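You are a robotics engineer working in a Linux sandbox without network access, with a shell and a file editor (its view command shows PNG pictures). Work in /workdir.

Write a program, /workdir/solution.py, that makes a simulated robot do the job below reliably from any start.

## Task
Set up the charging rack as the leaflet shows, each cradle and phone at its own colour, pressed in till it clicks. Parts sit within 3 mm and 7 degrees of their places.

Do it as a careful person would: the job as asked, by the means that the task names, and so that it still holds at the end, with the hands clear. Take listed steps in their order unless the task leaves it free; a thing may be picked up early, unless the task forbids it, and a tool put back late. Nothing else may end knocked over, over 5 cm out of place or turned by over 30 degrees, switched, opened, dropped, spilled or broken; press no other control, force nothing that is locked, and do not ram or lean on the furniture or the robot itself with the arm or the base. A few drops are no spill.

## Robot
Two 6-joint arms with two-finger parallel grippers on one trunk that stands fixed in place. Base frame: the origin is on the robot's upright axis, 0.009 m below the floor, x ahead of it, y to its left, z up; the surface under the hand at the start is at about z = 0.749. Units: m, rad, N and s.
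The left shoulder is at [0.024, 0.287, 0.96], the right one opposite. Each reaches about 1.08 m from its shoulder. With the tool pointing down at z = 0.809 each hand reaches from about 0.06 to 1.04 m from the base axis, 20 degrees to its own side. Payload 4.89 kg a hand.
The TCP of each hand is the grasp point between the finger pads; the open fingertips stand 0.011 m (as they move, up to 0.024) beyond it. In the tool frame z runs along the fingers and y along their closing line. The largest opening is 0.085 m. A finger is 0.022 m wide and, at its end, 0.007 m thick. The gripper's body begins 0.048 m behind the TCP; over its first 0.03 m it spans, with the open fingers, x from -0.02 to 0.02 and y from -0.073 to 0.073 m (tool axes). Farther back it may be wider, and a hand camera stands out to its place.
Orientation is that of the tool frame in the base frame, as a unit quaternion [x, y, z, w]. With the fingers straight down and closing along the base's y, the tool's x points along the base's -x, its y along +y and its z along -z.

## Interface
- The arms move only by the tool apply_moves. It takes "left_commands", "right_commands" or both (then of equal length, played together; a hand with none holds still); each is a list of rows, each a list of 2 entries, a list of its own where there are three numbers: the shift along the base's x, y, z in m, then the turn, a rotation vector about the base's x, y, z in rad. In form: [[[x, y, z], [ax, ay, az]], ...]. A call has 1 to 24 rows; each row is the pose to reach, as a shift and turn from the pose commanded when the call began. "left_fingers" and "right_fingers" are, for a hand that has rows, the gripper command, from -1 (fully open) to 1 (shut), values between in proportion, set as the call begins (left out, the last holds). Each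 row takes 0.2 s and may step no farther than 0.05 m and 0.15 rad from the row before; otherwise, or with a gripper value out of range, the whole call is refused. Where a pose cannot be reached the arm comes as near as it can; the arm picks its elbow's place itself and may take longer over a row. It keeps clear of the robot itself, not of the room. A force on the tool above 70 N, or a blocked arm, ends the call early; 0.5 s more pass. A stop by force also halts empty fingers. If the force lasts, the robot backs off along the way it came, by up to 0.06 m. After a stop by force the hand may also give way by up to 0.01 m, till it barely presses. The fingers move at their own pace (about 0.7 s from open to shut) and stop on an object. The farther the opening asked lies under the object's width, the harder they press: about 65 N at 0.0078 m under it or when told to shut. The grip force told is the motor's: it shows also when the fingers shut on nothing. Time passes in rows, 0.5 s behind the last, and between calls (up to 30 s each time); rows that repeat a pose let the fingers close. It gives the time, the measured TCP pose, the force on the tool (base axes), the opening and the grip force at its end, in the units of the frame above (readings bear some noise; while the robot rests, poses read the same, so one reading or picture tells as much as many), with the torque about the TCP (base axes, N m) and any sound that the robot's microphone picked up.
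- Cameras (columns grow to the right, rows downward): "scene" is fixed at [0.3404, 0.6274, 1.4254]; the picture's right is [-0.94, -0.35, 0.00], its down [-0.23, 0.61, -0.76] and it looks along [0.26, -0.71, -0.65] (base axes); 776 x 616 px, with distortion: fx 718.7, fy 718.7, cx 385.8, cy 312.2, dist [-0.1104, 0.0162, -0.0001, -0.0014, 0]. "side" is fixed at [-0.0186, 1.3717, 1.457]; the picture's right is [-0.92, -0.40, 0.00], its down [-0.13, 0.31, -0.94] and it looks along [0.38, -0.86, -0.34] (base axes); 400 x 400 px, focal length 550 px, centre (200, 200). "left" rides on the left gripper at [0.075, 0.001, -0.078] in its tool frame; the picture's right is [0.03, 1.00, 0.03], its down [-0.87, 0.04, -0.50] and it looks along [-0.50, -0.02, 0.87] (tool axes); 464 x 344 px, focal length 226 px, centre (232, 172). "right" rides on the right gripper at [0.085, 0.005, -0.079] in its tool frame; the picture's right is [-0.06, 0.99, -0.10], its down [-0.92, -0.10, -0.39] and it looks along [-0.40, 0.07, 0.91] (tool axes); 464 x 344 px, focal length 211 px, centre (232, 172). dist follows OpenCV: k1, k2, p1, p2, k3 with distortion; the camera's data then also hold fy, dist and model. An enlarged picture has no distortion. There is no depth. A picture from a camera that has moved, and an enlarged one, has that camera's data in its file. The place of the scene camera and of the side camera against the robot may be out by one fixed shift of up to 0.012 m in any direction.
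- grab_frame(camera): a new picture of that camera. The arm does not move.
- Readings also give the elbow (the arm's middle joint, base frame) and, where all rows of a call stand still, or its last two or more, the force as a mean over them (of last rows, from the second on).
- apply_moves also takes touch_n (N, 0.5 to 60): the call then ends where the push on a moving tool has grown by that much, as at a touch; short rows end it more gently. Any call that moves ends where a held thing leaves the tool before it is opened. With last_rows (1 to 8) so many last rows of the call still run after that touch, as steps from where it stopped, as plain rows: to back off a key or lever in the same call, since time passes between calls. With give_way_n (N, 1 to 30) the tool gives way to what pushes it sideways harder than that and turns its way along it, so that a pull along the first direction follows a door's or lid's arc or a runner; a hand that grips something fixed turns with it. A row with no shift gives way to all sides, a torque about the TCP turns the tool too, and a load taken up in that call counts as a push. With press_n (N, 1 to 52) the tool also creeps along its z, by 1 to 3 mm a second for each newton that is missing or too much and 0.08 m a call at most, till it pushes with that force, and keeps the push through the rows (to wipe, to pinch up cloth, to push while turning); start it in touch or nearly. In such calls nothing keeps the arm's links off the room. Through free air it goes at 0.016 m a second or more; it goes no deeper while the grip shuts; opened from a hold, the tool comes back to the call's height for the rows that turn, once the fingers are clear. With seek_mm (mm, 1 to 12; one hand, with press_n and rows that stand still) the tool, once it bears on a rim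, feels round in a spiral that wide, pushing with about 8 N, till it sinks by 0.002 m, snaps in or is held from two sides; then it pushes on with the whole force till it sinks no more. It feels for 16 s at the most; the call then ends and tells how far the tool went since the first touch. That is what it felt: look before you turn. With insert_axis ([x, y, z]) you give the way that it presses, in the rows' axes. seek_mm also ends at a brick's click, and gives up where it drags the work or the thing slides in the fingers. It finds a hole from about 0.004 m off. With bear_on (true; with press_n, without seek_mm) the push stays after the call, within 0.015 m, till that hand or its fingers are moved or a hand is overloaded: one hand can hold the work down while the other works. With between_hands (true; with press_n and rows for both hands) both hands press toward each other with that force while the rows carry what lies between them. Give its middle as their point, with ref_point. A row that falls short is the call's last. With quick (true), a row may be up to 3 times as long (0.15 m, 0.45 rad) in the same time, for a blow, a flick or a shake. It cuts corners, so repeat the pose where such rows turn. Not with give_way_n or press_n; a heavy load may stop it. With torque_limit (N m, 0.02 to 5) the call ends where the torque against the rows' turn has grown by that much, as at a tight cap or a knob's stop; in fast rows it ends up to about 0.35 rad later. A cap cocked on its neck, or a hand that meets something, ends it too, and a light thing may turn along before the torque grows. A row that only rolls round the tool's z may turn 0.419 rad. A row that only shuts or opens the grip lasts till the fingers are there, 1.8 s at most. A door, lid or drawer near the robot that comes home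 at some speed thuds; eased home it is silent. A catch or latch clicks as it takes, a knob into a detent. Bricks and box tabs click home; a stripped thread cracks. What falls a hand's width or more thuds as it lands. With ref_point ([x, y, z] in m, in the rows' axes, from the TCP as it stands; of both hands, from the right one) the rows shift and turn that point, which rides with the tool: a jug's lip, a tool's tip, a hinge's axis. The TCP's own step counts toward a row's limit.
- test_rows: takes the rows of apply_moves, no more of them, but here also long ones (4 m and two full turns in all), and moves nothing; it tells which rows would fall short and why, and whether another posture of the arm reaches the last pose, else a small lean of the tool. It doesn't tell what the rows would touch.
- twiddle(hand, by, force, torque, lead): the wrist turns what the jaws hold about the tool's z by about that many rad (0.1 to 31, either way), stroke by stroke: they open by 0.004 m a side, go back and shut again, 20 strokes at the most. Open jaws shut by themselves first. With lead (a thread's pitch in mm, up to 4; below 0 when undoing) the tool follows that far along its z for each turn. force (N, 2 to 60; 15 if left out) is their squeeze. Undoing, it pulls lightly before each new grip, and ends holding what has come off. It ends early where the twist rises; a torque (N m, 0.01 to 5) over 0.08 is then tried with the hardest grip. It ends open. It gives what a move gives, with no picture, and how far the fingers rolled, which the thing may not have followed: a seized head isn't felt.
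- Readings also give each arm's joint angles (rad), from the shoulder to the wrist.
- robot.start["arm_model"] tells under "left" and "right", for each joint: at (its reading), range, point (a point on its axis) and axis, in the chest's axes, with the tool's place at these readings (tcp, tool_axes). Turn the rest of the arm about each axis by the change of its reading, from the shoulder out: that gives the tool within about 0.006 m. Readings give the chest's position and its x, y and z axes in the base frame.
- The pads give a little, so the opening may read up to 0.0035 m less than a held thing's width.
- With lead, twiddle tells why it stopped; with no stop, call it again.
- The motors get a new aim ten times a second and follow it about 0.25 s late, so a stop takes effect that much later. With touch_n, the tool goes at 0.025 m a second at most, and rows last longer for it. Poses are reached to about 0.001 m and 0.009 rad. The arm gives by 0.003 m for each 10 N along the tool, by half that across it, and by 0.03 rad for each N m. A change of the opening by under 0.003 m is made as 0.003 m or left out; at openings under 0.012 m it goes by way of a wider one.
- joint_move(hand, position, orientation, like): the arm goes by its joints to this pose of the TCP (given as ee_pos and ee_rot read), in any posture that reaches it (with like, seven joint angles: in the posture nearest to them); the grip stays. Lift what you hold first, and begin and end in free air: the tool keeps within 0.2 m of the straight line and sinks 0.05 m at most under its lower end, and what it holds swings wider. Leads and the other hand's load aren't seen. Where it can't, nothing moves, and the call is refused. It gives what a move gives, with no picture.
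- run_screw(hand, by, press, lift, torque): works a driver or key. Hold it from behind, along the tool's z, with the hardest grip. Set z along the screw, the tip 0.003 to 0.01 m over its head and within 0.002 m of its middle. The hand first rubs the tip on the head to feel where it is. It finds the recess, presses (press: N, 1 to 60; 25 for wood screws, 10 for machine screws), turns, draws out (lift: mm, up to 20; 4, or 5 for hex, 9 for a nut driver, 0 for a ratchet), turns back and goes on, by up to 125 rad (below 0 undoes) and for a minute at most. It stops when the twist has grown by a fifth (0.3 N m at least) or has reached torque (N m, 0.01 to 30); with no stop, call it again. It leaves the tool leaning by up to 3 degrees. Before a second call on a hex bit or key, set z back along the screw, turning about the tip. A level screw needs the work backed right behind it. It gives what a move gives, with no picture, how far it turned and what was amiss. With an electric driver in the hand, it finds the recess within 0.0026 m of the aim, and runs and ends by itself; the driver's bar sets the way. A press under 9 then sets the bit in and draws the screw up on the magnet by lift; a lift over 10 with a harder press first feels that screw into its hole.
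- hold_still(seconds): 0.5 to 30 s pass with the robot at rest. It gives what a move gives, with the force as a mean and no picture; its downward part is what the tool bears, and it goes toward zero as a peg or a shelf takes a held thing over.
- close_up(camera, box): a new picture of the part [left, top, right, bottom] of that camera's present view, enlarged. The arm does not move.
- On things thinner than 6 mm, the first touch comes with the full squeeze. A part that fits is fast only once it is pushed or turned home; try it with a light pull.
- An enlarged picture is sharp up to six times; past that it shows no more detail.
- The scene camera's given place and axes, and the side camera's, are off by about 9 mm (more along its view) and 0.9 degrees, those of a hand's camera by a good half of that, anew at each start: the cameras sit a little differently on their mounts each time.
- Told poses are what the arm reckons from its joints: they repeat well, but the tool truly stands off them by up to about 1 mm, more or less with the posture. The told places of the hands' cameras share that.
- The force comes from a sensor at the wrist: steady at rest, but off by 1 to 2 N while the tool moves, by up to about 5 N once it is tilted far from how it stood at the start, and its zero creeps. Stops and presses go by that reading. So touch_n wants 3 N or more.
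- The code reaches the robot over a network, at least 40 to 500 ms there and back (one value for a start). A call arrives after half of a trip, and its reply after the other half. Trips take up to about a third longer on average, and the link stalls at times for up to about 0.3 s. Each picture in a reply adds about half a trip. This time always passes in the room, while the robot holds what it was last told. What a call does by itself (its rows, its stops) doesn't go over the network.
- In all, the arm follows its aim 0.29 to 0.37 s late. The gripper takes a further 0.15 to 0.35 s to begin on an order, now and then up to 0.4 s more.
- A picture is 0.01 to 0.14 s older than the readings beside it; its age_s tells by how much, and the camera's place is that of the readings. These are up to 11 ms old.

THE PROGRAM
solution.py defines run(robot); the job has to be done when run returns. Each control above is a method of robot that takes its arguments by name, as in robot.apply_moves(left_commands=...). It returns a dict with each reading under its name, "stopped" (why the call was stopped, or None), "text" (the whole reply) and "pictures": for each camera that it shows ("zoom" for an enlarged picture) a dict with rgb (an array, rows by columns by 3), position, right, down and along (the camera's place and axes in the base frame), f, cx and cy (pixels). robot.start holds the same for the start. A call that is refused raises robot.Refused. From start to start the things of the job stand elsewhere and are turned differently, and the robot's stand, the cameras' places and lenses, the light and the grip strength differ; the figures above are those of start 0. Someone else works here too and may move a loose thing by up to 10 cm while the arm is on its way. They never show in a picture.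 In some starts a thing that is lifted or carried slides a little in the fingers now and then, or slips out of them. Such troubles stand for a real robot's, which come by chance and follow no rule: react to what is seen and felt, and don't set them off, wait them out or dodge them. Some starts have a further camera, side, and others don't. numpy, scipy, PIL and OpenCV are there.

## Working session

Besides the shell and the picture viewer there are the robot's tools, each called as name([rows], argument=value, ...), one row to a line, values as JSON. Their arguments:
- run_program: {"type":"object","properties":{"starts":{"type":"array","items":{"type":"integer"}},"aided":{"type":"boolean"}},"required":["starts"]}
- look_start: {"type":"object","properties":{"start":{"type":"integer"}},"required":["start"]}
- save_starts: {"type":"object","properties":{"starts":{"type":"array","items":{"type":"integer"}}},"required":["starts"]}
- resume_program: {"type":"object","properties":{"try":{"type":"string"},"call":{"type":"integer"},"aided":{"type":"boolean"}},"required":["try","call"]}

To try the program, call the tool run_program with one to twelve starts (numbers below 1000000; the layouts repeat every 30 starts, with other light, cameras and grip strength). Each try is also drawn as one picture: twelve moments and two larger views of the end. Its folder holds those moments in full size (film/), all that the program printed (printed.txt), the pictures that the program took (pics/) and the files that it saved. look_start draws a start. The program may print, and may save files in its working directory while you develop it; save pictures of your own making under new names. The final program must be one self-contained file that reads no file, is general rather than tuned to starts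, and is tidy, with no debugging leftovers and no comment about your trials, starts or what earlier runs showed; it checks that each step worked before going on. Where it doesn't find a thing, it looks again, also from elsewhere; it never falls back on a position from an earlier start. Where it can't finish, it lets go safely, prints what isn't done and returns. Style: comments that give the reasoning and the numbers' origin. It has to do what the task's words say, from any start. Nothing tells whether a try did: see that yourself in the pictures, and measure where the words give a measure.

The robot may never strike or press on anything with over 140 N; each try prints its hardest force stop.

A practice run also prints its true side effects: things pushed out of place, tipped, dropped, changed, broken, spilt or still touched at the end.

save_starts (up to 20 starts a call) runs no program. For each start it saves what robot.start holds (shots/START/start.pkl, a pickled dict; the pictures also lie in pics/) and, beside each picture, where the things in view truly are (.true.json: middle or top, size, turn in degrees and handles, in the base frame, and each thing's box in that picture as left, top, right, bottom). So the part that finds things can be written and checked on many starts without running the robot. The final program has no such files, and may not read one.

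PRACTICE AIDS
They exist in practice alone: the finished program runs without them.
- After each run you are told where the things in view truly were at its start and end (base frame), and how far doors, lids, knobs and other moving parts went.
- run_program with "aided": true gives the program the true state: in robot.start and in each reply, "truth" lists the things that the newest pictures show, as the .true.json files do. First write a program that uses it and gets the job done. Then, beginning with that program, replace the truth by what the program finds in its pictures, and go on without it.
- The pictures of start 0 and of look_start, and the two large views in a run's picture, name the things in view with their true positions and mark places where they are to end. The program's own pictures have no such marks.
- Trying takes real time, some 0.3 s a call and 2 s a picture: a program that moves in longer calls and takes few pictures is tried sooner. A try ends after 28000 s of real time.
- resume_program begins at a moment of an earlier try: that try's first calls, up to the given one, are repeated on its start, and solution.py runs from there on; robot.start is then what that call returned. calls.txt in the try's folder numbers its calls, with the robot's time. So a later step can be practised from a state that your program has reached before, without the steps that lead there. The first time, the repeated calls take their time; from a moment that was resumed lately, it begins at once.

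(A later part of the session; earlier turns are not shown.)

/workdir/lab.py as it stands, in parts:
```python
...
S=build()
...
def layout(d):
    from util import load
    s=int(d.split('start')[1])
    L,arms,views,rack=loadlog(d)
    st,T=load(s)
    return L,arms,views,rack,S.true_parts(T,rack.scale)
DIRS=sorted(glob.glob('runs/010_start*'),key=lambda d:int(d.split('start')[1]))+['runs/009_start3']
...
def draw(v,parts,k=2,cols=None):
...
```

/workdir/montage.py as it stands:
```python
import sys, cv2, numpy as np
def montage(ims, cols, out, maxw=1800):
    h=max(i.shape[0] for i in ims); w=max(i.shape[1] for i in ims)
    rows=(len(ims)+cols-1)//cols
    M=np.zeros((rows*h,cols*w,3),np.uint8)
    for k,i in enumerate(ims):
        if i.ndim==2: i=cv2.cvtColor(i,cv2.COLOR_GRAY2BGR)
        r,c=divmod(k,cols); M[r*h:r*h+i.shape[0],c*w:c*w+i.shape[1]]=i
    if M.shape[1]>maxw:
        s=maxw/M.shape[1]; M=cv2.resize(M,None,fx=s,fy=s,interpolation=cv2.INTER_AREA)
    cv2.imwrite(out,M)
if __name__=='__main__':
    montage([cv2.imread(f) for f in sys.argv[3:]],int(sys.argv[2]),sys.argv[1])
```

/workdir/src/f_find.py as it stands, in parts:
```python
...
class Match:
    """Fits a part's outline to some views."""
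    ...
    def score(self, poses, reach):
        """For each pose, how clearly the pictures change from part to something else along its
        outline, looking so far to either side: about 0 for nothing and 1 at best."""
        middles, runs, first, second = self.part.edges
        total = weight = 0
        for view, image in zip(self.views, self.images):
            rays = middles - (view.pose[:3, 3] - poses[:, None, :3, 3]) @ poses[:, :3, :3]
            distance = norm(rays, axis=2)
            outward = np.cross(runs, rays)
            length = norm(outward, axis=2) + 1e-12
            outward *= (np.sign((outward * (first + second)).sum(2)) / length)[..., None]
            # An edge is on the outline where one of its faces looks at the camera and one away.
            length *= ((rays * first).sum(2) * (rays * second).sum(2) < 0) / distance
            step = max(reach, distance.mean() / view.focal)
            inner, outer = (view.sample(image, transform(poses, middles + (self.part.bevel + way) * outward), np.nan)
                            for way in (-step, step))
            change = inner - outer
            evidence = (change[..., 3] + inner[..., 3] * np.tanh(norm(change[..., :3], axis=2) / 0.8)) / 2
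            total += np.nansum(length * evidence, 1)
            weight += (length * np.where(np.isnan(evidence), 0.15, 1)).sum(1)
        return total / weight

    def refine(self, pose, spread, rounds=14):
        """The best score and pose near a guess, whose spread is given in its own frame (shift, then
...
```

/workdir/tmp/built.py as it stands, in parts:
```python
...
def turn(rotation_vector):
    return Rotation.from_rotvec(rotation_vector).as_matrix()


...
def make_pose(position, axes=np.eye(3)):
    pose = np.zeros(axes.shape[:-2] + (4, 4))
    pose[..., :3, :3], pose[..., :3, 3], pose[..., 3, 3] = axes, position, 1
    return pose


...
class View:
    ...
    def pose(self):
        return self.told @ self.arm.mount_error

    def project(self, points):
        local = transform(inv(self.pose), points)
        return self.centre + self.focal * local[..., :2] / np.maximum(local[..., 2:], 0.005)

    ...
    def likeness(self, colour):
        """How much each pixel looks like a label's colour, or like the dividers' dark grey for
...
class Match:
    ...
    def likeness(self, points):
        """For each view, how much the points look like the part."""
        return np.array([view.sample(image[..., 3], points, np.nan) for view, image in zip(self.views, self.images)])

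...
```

View /workdir/tmp/m.png

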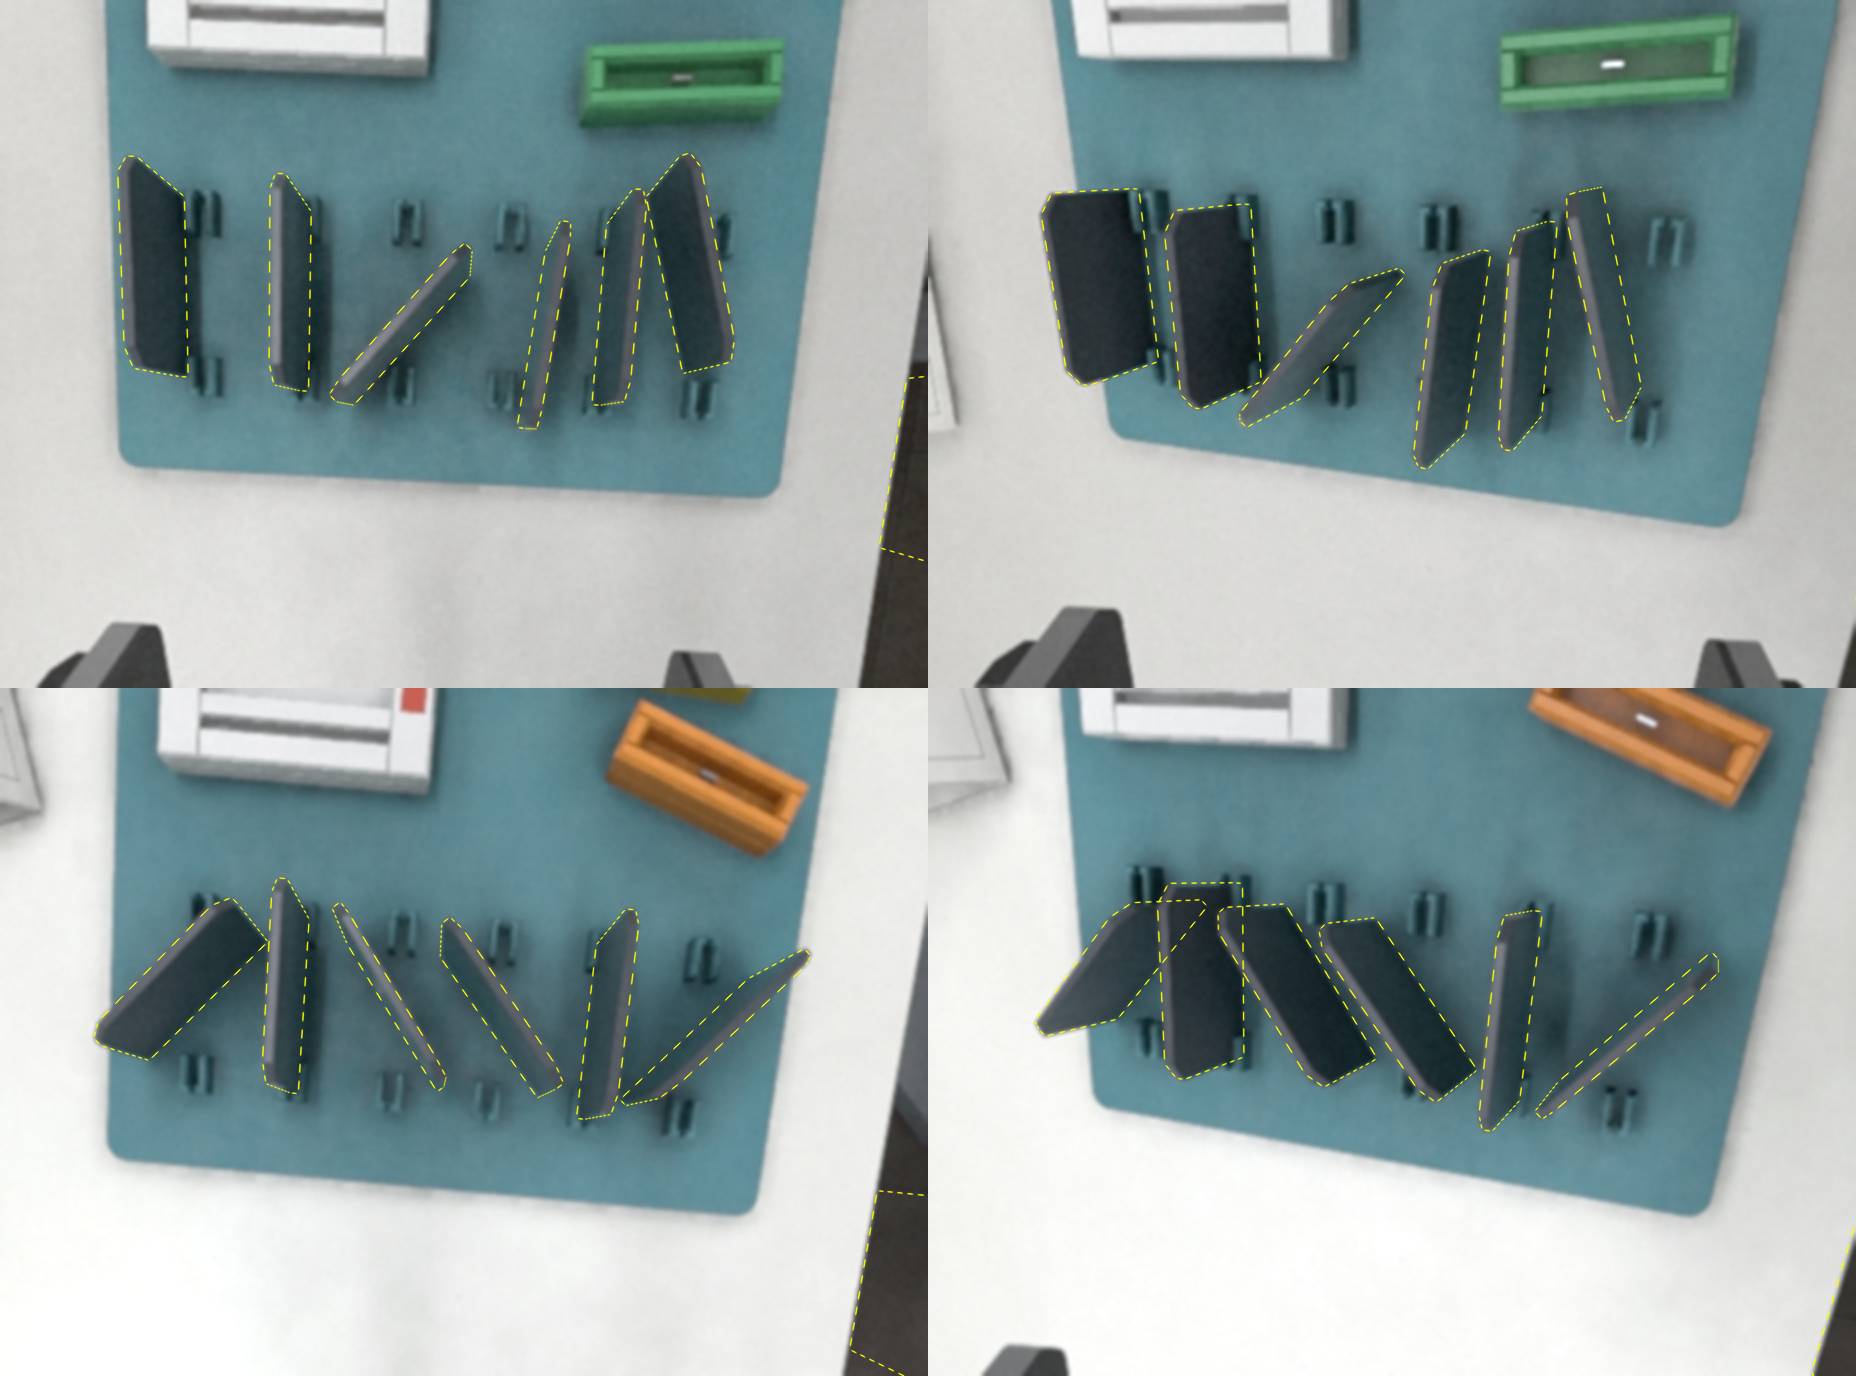

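```bash
cd /workdir && sed -i 's/np.where(np.isnan(evidence), 0.15, 1)/np.where(np.isnan(change).sum(2) == 1, 0.25, 1)/' src/f_find.py && cat > t6.py <<'EOF'
from lab import *
np.set_printoptions(precision=2,suppress=True,linewidth=250)
def job(d):
    L,arms,views,rack,truth=layout(d); out={}
    for kind in ('cradle','divider','phone'):
        vs=[v for v in views if v.tag==kind]; E=[];Rp=[];Z=[]
        for t in truth:
            if t.kind!=kind: continue
            m=S.Match(t,vs,[o for o in truth if o is not t])
            ps=[m.refine(t.pose@S.make_pose(np.random.normal(size=3)*(0.001,0.002,0),S.turn(np.random.normal()*0.03*S.UP)),S.STANDING)[1] for _ in range(2)]
            E.append(ps[0][:3,3]-t.pose[:3,3]); Rp.append((np.linalg.inv(ps[0])@ps[1])[:2,3])
            q=m.refine(ps[0],S.TUMBLED*0.5)[1]; Z.append([(q[2,3]-t.pose[2,3])*1000,np.degrees(np.arccos(q[2,2]))])
        E=np.array(E)*1000
        out[kind]=np.r_[E.mean(0)[:2],E.std(0)[:2],np.abs(Rp).max(0)*1000,np.mean(Z,0)]
    return d[9:],out
if __name__=='__main__':
    cv2.setNumThreads(1)
    from multiprocessing import Pool
    with Pool(2) as P:
        for n,o in P.imap(job,DIRS[:8]): print(n,*o.values(),flush=True)
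EOF
export OMP_NUM_THREADS=1 OPENBLAS_NUM_THREADS=1; time python3 t6.py
```

```text
start0 [-0.58  0.1   0.38  0.31  0.82  0.22 -1.91  3.43] [0.1  0.69 0.31 0.34 0.02 0.04 0.32 0.72] [-0.6   0.38  1.17  0.34  0.05  0.33  0.25  0.77]
start1 [-0.86  1.13  0.21  0.22  0.14  0.02 -0.98  4.54] [-0.44  0.81  0.46  0.3   0.02  0.04  0.03  1.15] [-0.58  0.38  0.21  0.52  0.04  0.04 -0.03  0.94]
start2 [-0.51  0.21  0.44  0.23  0.04  0.03 -1.35  3.34] [ 0.16  0.61  0.31  0.5   0.01  0.05 -0.42  0.46] [-0.33  0.37  0.13  0.27  0.03  0.05 -0.06  1.08]
start4 [ 0.1  -0.47  0.62  0.41  0.04  0.02 -1.32  4.32] [-0.33  0.05  0.4   0.46  0.05  0.14 -0.64  0.99] [ 0.33 -0.36  0.32  0.94  0.01  0.04  0.57  1.25]
start5 [-0.42  0.04  0.19  0.35  0.01  0.02 -1.24  3.46] [-0.67 -0.1   0.45  0.34  0.03  0.21  0.2   0.8 ] [ 0.04 -0.66  0.4   0.53  0.03  0.18 -0.02  0.91]
start6 [-0.34 -0.37  0.25  1.06  0.02  0.1  -1.37  4.19] [ 0.07 -0.09  0.27  0.44  0.08  0.07 -0.22  0.91] [-0.01 -0.05  0.39  0.66  0.01  0.11  0.49  0.62]
start7 [ 1.03 -0.09  0.51  0.23  0.01  0.15 -2.07  3.51] [ 0.76 -0.37  0.49  0.4   0.11  0.09 -1.04  0.8 ] [ 0.55 -0.47  0.35  0.94  0.02  0.03 -0.15  0.88]
start8 [ 0.19 -0.36  0.4   0.16  0.02  0.04 -1.54  2.5 ] [-0.23 -0.59  0.45  0.24  0.02  0.07 -0.04  0.85] [ 0.46 -0.75  0.37  0.55  0.04  0.09  0.73  0.66]
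real	1m3.870s
user	2m3.686s
sys	0m0.697s
```

```bash
cd /workdir && cat > t7.py <<'EOF'
from lab import *
ims=[]
def crop(v,p,k=5,w=110,h=110):
    c=v.project(p.pose[:3,3]); im=draw(v,[p],k)
    F=cv2.resize(np.uint8(np.nan_to_num(v.likeness(p.colour))*255),None,fx=k,fy=k); F=cv2.cvtColor(F,cv2.COLOR_GRAY2BGR)//2
    m=(im[...,0]<30)&(im[...,1]>230)&(im[...,2]>230); F[m]=(0,255,255)
    return [cv2.getRectSubPix(x,(w*k,h*k),tuple(c*k)) for x in (im,F)]
for s,kind,col,k in ((0,'cradle',0,1),(6,'cradle',1,2),(7,'cradle',3,4),(0,'phone',0,1),(4,'phone',2,3),(7,'phone',4,5)):
    L,arms,views,rack,truth=layout(f'runs/010_start{s}')
    vs=[v for v in views if v.tag==kind]; t=[t for t in truth if t.kind==kind and t.colour==col][0]
    t.pose=S.Match(t,vs,[]).refine(t.pose,S.STANDING)[1]
    ims+=crop(vs[k],t)
montage(ims,4,'tmp/m.png',1800)
EOF
python3 t7.py
```

```text
(no output)
```

View /workdir/tmp/m.png

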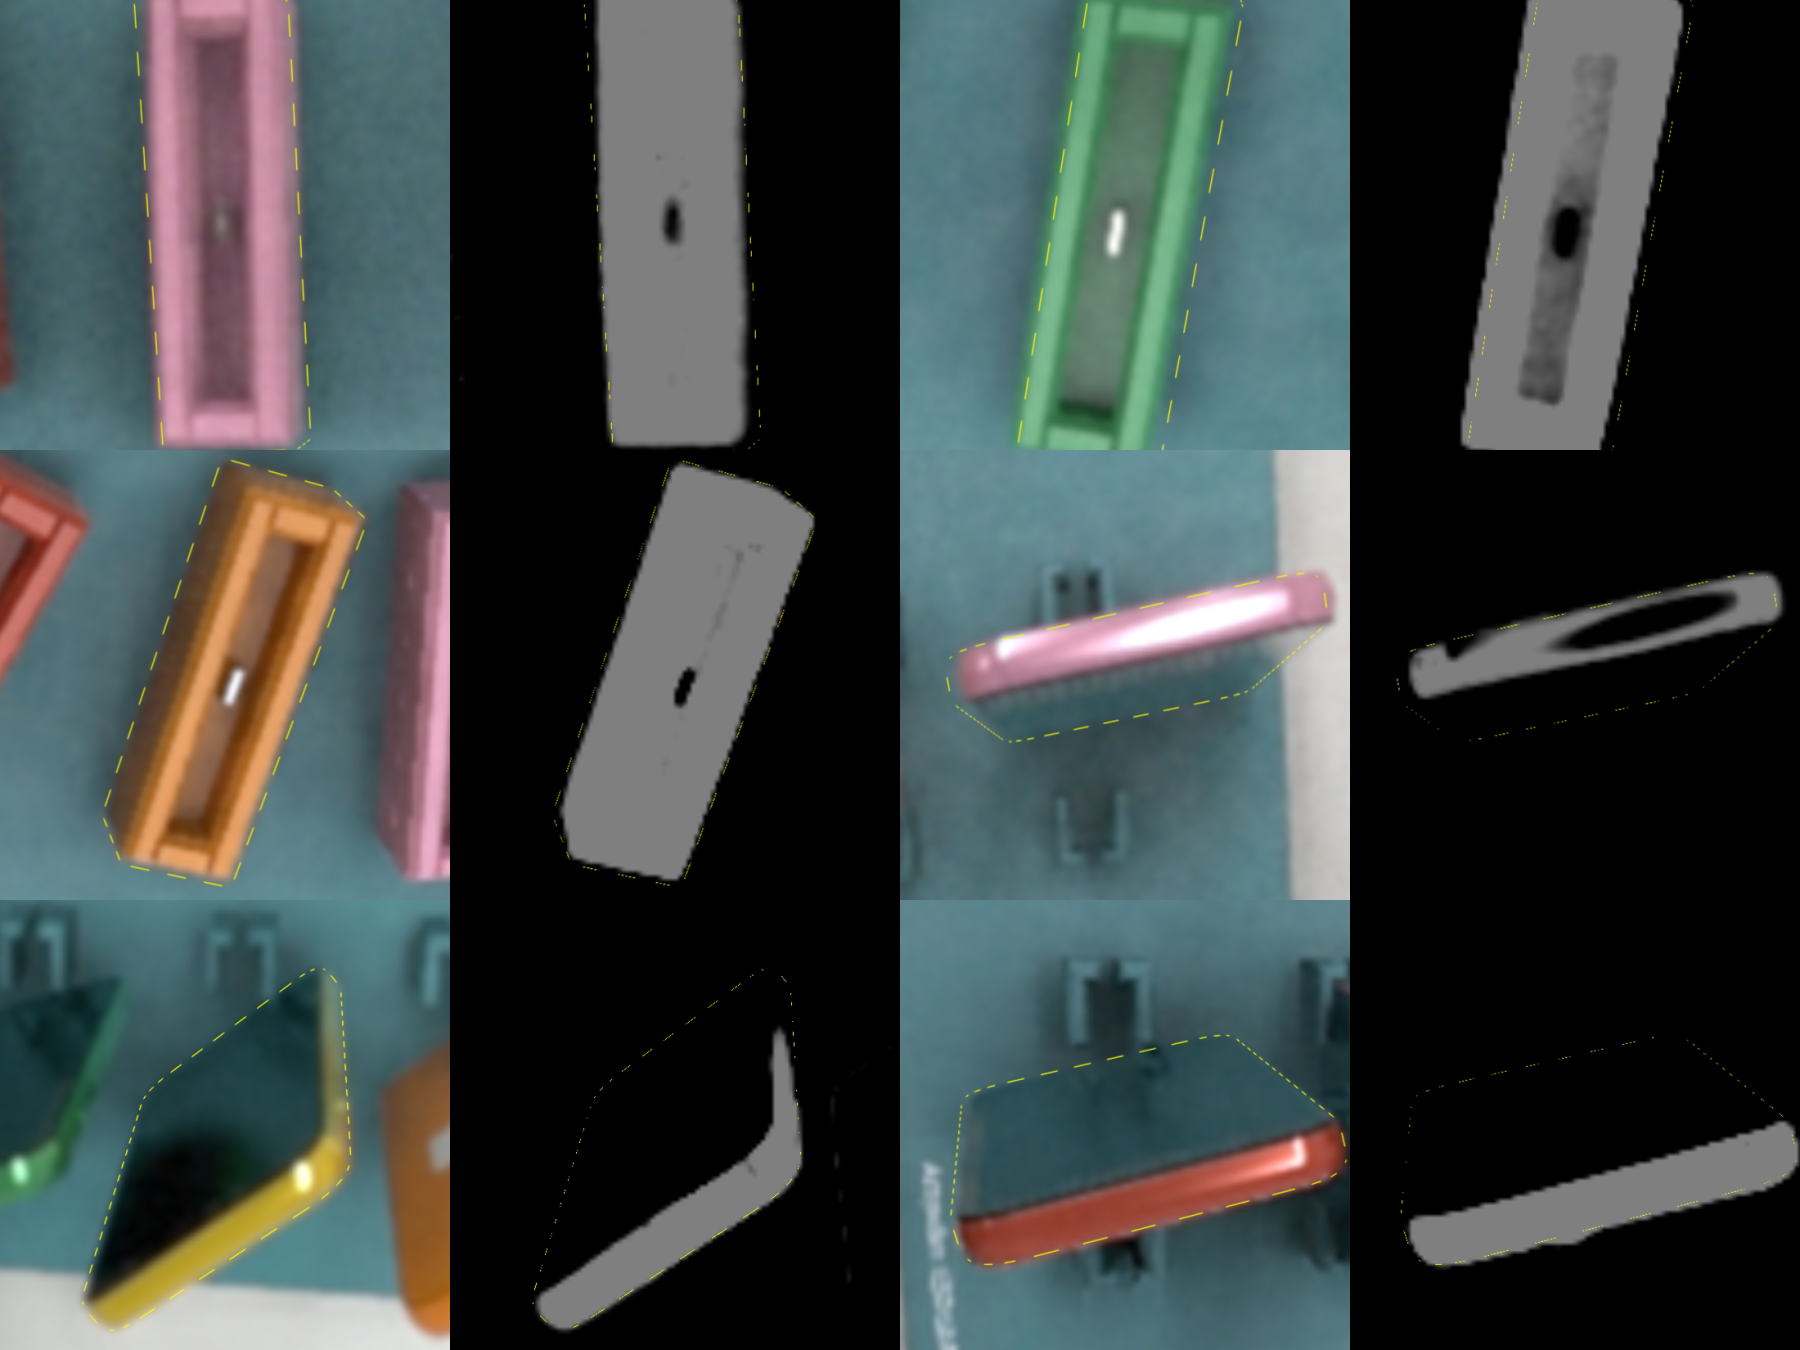

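```bash
cd /workdir && ls && cat mk.sh && wc -l src/*.py && cat src/a_head.py src/b_arm.py
```

```text
dev_aided.py
dev_collect.py
dev_common.py
dev_press.py
lab.py
mk.sh
montage.py
pics
runs
shots
solution.py
src
start0
t1.py
t2.py
t3.py
t4.py
t5.py
t6.py
t7.py
t_cal.py
t_find.py
t_meas.py
t_plan.py
t_show.py
tmp
util.py
#!/bin/sh
# usage: mk.sh [dev file]  -> solution.py   (without a dev file, the debug lines are left out)
cd /workdir
if [ -n "$1" ]; then cat src/*.py dev_common.py "$1" > solution.py; else cat src/*.py | grep -v '^ *debug(' > solution.py; fi
python3 -c "import ast;ast.parse(open('solution.py').read())"
  134 src/a_head.py
  221 src/b_arm.py
   68 src/c_view.py
  138 src/d_rack.py
   53 src/e_part.py
   91 src/f_find.py
  119 src/g_plan.py
  193 src/h_job.py
 1017 total
"""Set up the charging rack: cradles, then dividers, then phones, in the leaflet's order.

The seats catch a part from only about 1 mm off, while the cameras' told places are out by
5 to 12 mm. So each hand's camera is first calibrated on the rack's five colour labels. The
parts are then found by their outlines in many views. Each is looked at again just before it
is taken, and is measured in the fingers, against the rack, just before it goes in: the rack
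stands loose, and parts may be moved, slide or fall.

Poses are 4 x 4 matrices in the base frame; units are m, rad and N.
"""
import functools
import itertools

import cv2
import numpy as np
from numpy.linalg import inv, norm
from scipy import ndimage
from scipy.optimize import least_squares
from scipy.spatial.transform import Rotation

UP = np.array([0.0, 0.0, 1.0])
TOOL_DOWN = np.diag([-1.0, 1.0, -1.0])
TABLE_GUESS = 0.749  # from the task's text, good to about 0.012; only the first look uses it

# The kit, as measured in rectified close-ups. All of it shares one scale factor, which differs
# by some percent from kit to kit and is read off the labels' spacing. The rack's frame has its
# origin on the mat under the rack's middle, x away from the labels and y to the left.
PITCH = 0.048
RACK_SIZE = np.array([0.116, 0.267, 0.020])
LABEL_SIZE = np.array([0.011, 0.028])
LABEL_X = -0.0492
BAY_DEPTH = 0.008     # the bays and the dividers' slots alike
POCKET_DEPTH = 0.012  # a cradle's pocket
# A part's frame has x across its thickness (out of a phone's screen), y along it and z up.
PART_SIZE = {'cradle': (0.024, 0.080, 0.024), 'divider': (0.004, 0.080, 0.060),
             'phone': (0.009, 0.064, 0.132)}
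DIVIDER_CUT = 0.008   # a divider's two upper corners are cut off
PHONE_CORNER = 0.009
PHONE_BEVEL = 0.002

FULL_OPENING = 0.085
RANDOM = np.random.default_rng(0)


class Trouble(Exception):
    """A step did not work out."""


# ---------------------------------------------------------------------------------- geometry

def unit(vector):
    return vector / norm(vector, axis=-1, keepdims=True)


def turn(rotation_vector):
    return Rotation.from_rotvec(rotation_vector).as_matrix()


def turn_between(start, end):
    """The rotation vector, in base axes, that takes one pose's axes to another's."""
    return Rotation.from_matrix(end[..., :3, :3] @ start[:3, :3].T).as_rotvec()


def make_pose(position, axes=np.eye(3)):
    pose = np.zeros(axes.shape[:-2] + (4, 4))
    pose[..., :3, :3], pose[..., :3, 3], pose[..., 3, 3] = axes, position, 1
    return pose


def shifted(pose, shift):
    pose = pose.copy()
    pose[..., :3, 3] += shift
    return pose


def transform(pose, points):
    """Points of any shape by one pose, or a list of points by each of many poses."""
    origin = pose[:3, 3] if pose.ndim == 2 else pose[:, None, :3, 3]
    return np.asarray(points) @ pose[..., :3, :3].swapaxes(-1, -2) + origin


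def wrap(angle):
    return (angle + np.pi) % (2 * np.pi) - np.pi


def level_grid(pose, half_x, half_y, step):
    """Points that cover a rectangle in a pose's x-y plane, rows along x and columns along y."""
    rows, columns = (np.arange(-round(half / step), round(half / step) + 1) * step
                     for half in (half_x, half_y))
    return pose[:3, 3] + rows[:, None, None] * pose[:3, 0] + columns[:, None] * pose[:3, 1]


def box_corners(pose, half):
    return transform(pose, np.array(list(itertools.product((-1, 1), repeat=3))) * half)


def box_gap(poses, half, other_pose, other_half):
    """How far a box, at each of many poses, at least stays from another; below 0 they overlap.

    By the separating axis theorem: the widest gap along the boxes' axes and their cross products.
    """
    local = inv(other_pose) @ poses
    own = local[:, :3, :3].swapaxes(1, 2)
    crossed = np.cross(own[:, :, None], np.eye(3)).reshape(-1, 9, 3)
    axes = unit(np.concatenate([own, np.broadcast_to(np.eye(3), own.shape), crossed + 1e-9], 1))
    apart = np.abs(axes @ local[:, :3, 3:])[..., 0]
    return (apart - np.abs(axes) @ other_half - np.abs(axes @ local[:, :3, :3]) @ half).max(1)


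def clearance(tools, carried, obstacles):
    """For each tool pose, the least gap between boxes that ride on the tool and standing ones."""
    least = np.full(len(tools), 0.05)
    for pose, half in carried:
        poses = tools @ pose
        for other_pose, other_half in obstacles:
            beyond = np.abs(transform(inv(other_pose), poses[:, :3, 3])) - other_half
            near = norm(np.maximum(beyond, 0), axis=1) - norm(half) < least
            if near.any():
                gap = box_gap(poses[near], half, other_pose, other_half)
                least[near] = np.minimum(least[near], gap)
    return least


def first_hit(eye, points, boxes):
    """At what share of the way from an eye to each point the ray first meets a box, else inf."""
    share = np.full(points.shape[:-1], np.inf)
    for pose, half in boxes:
        start, ray = transform(inv(pose), eye), (points - eye) @ pose[:3, :3] + 1e-12
        middle, spread = -start / ray, half / np.abs(ray)
        enter, leave = (middle - spread).max(-1), (middle + spread).min(-1)
        share = np.where((0 < enter) & (enter < leave), np.minimum(share, enter), share)
    return share


# ------------------------------------------------------------------------------------- robot

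def tip_reach(opening):
    """How far the fingertips stand beyond the TCP. They swing on links of 0.057 m, which gives
    the task's figures: 0.011 m open and 0.024 m shut."""
    return np.sqrt(0.057 ** 2 - (opening / 2 - 0.005) ** 2) - 0.0323


def told_pose(picture):
    axes = np.column_stack([picture['right'], picture['down'], picture['along']])
    return make_pose(picture['position'], Rotation.from_matrix(axes).as_matrix())


class Arm:
    """One arm with its gripper and camera."""

    def __init__(self, robot, name):
        self.robot, self.name = robot, name
        self.side = 1 if name == 'left' else -1
        self.reading = robot.start
        self.sounds = []
        self.lens = robot.start['pictures'][name]
        self.mount = inv(self.tool) @ told_pose(self.lens)
        self.mount_error = np.eye(4)
        self.white = self.hues = None  # of the rack and its labels, as this camera shows them
        self.partner = None

        model = robot.start['arm_model'][name]
        points, axes = np.array(model['point']), np.array(model['axis'])
        self.shoulder = points[0] + robot.start['chest position']
        self.length = sum(norm(np.cross(points[b] - points[a], axes[3])) for a, b in ((1, 3), (3, 4)))
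        self.wrist_aside = abs((points[6] - points[0]) @ axes[3])
        self.wrist_ahead = abs((points[6] - points[5]) @ axes[5])
        self.hand_length = abs((model['tcp'] - points[5]) @ axes[6])
        self.roll_limit = model['range'][6][1]

    @property
    def tool(self):
        return make_pose(self.reading[self.name + '_ee_pos'],
                         Rotation.from_quat(self.reading[self.name + '_ee_rot']).as_matrix())

    @property
    def opening(self):
        return self.reading[self.name + '_width']

    @property
    def force(self):
        return np.array(self.reading[self.name + '_force'])

    @property
    def clicked(self):
        """A latch snaps as it takes and pops as it lets go."""
        return [sound for sound in self.sounds if sound in ('snap', 'pop')][-1:] == ['snap']

    def boxes(self, opening, held=None):
        """The hand's shape in the tool frame, from pictures of it and from touching an edge with
        it. With a held width, the fingers' boxes take in their way there."""
        outer = opening / 2
        inner = outer if held is None else held / 2
        tip, root, widest = tip_reach(2 * inner), tip_reach(opening) - 0.038, 0.063 + 0.3 * outer
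        finger = [(0.011, outer + 0.0075, root, tip),                     # pad
                  (0.0075, outer + 0.0142, root, tip - 0.006),            # its backing
                  (0.015, outer + 0.034, -0.048, tip - 0.038),            # knuckle
                  (0.015, (outer + 0.034 + widest) / 2, -0.06, tip - 0.05)]  # outer link
        spans = [((-x, side * inner, back), (x, side * y, front))
                 for x, y, back, front in finger for side in (-1, 1)]
        lens = self.mount[:3, 3]
        spans += [((-0.02, -widest, -0.1), (0.02, widest, -0.048)),       # palm and drive links
                  ((-0.055, -0.04, -0.3), (0.04, 0.04, -0.082)),          # body and wrist
                  (lens - (0.045, 0.018, 0.04), lens + (0.015, 0.018, 0.0))]  # camera
        return [(make_pose(np.add(a, b) / 2), np.abs(np.subtract(b, a)) / 2) for a, b in spans]

    @property
    def standing_boxes(self):
        return [(self.tool @ pose, half) for pose, half in self.boxes(self.opening)]

    def posture(self, tool):
        """Closed-form inverse kinematics, as far as needed: the heading of the arm's plane, the
        length that upper arm and forearm have to spare, and the last joint's roll."""
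        fingers = tool[..., :3, 2]
        wrist = tool[..., :3, 3] - self.hand_length * fingers - self.shoulder
        heading = (np.arctan2(wrist[..., 1], wrist[..., 0]) + self.side * np.arcsin(
            np.minimum(self.wrist_aside / norm(wrist[..., :2], axis=-1), 1)))
        normal = np.stack([-np.sin(heading), np.cos(heading), 0 * heading], -1)
        ahead = unit(np.cross(fingers, normal))
        span = wrist - self.wrist_ahead * ahead + self.side * self.wrist_aside * normal
        roll = np.arctan2(-(ahead * tool[..., :3, 1]).sum(-1), -(ahead * tool[..., :3, 0]).sum(-1))
        return heading, self.length - norm(span, axis=-1), roll

    def reaches(self, tool, spare=0.006):
        """With 0.006 m to spare the elbow is still bent by 0.24 rad and follows well."""
        _, slack, roll = self.posture(tool)
        return (slack > spare) & (slack < 0.6) & (np.abs(roll) < self.roll_limit - 0.1)

    def lean_and_yaw(self, tool):
        """A pose's turn as a lean from the vertical and a yaw, the yaw counted so that going
        from one to another never passes the wrist's stop."""
        axis = np.cross(-UP, tool[:3, 2])
        lean = axis * np.arctan2(norm(axis), -tool[2, 2]) / max(norm(axis), 1e-9)
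        level = turn(-lean) @ tool[:3, :3]
        heading, _, roll = self.posture(tool)
        yaw = np.arctan2(-level[1, 0], -level[0, 0])
        return np.append(lean, heading + roll + wrap(yaw - heading - roll))

    def between(self, start, end, shares):
        """Poses at these shares of the way from one pose to another."""
        first, last = (np.append(p[:3, 3], self.lean_and_yaw(p)) for p in (start, end))
        steps = first + np.outer(shares, last - first)
        return np.array([make_pose(s[:3], turn(s[3:6]) @ turn(s[6] * UP) @ TOOL_DOWN) for s in steps])

    def send(self, rows, **options):
        self.reading = self.robot.apply_moves(**{self.name + '_commands': rows}, **options)
        if 'heard' in self.reading:
            self.sounds += str(self.reading['heard']).replace(',', ' ').split()
        return self.reading['stopped']

    def follow(self, poses, **options):
        """Play poses as rows; gives the reason of a stop, or None. Rows count from the measured
        pose, so that each move also takes out what the one before fell short by."""
        origin = self.tool
        for chunk in np.array_split(poses, -(-len(poses) // 24)):
            rows = [[(p[:3, 3] - origin[:3, 3]).tolist(), turn_between(origin, p).tolist()]
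                    for p in chunk]
            stopped = self.send(rows, **options)
            if stopped:
                return stopped
            origin = chunk[-1]
        return None

    def move(self, *waypoints, pace=1.0, rest=0):
        """Go through free air, easing in and out at each waypoint. Easing makes the longest row
        1.5 times the mean, which at full pace stays under the limits of 0.05 m and 0.15 rad."""
        poses = [self.tool]
        for end in waypoints:
            change = self.lean_and_yaw(end) - self.lean_and_yaw(poses[-1])
            rows = max(norm(end[:3, 3] - poses[-1][:3, 3]) / 0.032,
                       (norm(change[:3]) + abs(change[3])) / 0.095)
            shares = np.linspace(0, 1, int(rows / pace) + 2)[1:]
            poses.extend(self.between(poses[-1], end, shares ** 2 * (3 - 2 * shares)))
        stopped = self.follow(np.array(poses[1:] + poses[-1:] * rest))
        if stopped:
            raise Trouble(stopped)

    def feel(self, end, force, step=0.003):
        """Go slowly towards a pose; tells whether something ended the way early."""
        rows = max(norm(end[:3, 3] - self.tool[:3, 3]) / step, norm(turn_between(self.tool, end)) / 0.05)
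        shares = np.linspace(0, 1, int(rows) + 2)[1:]
        return self.follow(self.between(self.tool, end, shares), touch_n=force) is not None

    def press(self, most, way):
        """Push down in steps of about 5 N till a click, the most force or the end of the way, then
        take the load off. The arm gives sideways as well, so each step also eases that force."""
        start, idle, sent = self.tool[:3, 3], self.force, np.zeros(3)
        for _ in range(20):
            load = self.force - idle
            if self.clicked or load[2] > most or start[2] - self.tool[2, 3] > way:
                break
            step = 0.00015 * load * (1, 1, 0) - 0.0023 * UP
            if self.send([[(share * step).tolist(), [0, 0, 0]] for share in (0.5, 1)]):
                return  # a stop takes the load off by itself
            sent += step
        back = self.tool[:3, 3] - start - sent
        debug('  pressed', self.force - idle, (self.tool[:3, 3] - start) * 1000, sent * 1000, self.sounds)
        self.send([[(share * back).tolist(), [0, 0, 0]] for share in (0.3, 0.6, 0.9)])

    def rise(self, height):
        """Lift the empty hand. Leaving a thing that both fingers touched stops a move once."""
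        end = shifted(self.tool, height * UP)
        for _ in range(2):
            if not self.follow(self.between(self.tool, end, np.linspace(0, 1, 6)[1:] ** 2)):
                return

    def grip(self, opening):
        command = float(np.clip(1 - 2 * opening / FULL_OPENING, -1, 1))
        self.send([[[0, 0, 0], [0, 0, 0]]] * 3, **{self.name + '_fingers': command})

    def within_reach(self, tool):
        """The pose, drawn towards the shoulder as far as it takes to reach it."""
        inward = unit((self.shoulder - tool[:3, 3]) * (1, 1, 0))
        for _ in range(60):
            if self.posture(tool)[1] > 0.004:
                break
            tool = shifted(tool, 0.005 * inward)
        return tool

    def travel(self, end, height, **options):
        """Go to a pose with the TCP no lower than a height on the level part of the way."""
        ends = [self.within_reach(shifted(p, (height - p[2, 3]) * UP))
                for p in (self.tool, end) if p[2, 3] < height - 0.002]
        self.move(*ends, end, **options)

    def viewing_pose(self, target, eye, yaw):
        """A tool pose that has the camera at or near an eye point, looking at a target.

        The part of the picture that the fingers leave free has its middle about 0.26 rad from the
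        tool's z, so that ray is aimed. The roll about it is the reachable one nearest to the yaw.
        """
        rolls = np.linspace(-np.pi, np.pi, 72, endpoint=False)
        inward = unit((self.shoulder - eye) * (1, 1, 0))
        for retreat in np.arange(0, 0.5, 0.02):
            place = eye + retreat * inward
            ray = unit(target - place)
            across = unit(np.cross(ray, -turn(yaw * UP)[:, 0]))
            axes = (turn(rolls[:, None] * ray) @ np.column_stack([np.cross(across, ray), across, ray])
                    @ turn([0, 0.26, 0]))
            tools = np.array([make_pose(place - a @ self.mount[:3, 3], a) for a in axes])
            cost = np.where(self.reaches(tools, 0.01), np.abs(rolls), np.inf)
            if cost.min() < 0.3 + 5 * retreat:
                return tools[cost.argmin()]
        raise Trouble('the %s camera cannot be brought to bear' % self.name)

    def picture(self, points):
        """A view from this hand's camera, enlarged so that it just holds the points. Even a whole
        one is taken as a close-up, since those have a colour cast of their own."""
        whole = View(self, self.lens, told=self.tool @ self.mount)
        pixels, size = whole.project(points), np.array(whole.rgb.shape[1::-1])
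        share = np.clip((np.ptp(pixels, axis=0) / size).max(), 0.25, 0.98)
        corner = np.clip((pixels.min(0) + pixels.max(0) - share * size) / 2, 0, (1 - share) * size)
        box = [int(v) for v in (*corner, *(corner + share * size))]
        return View(self, self.robot.close_up(camera=self.name, box=box)['pictures']['zoom'])
```

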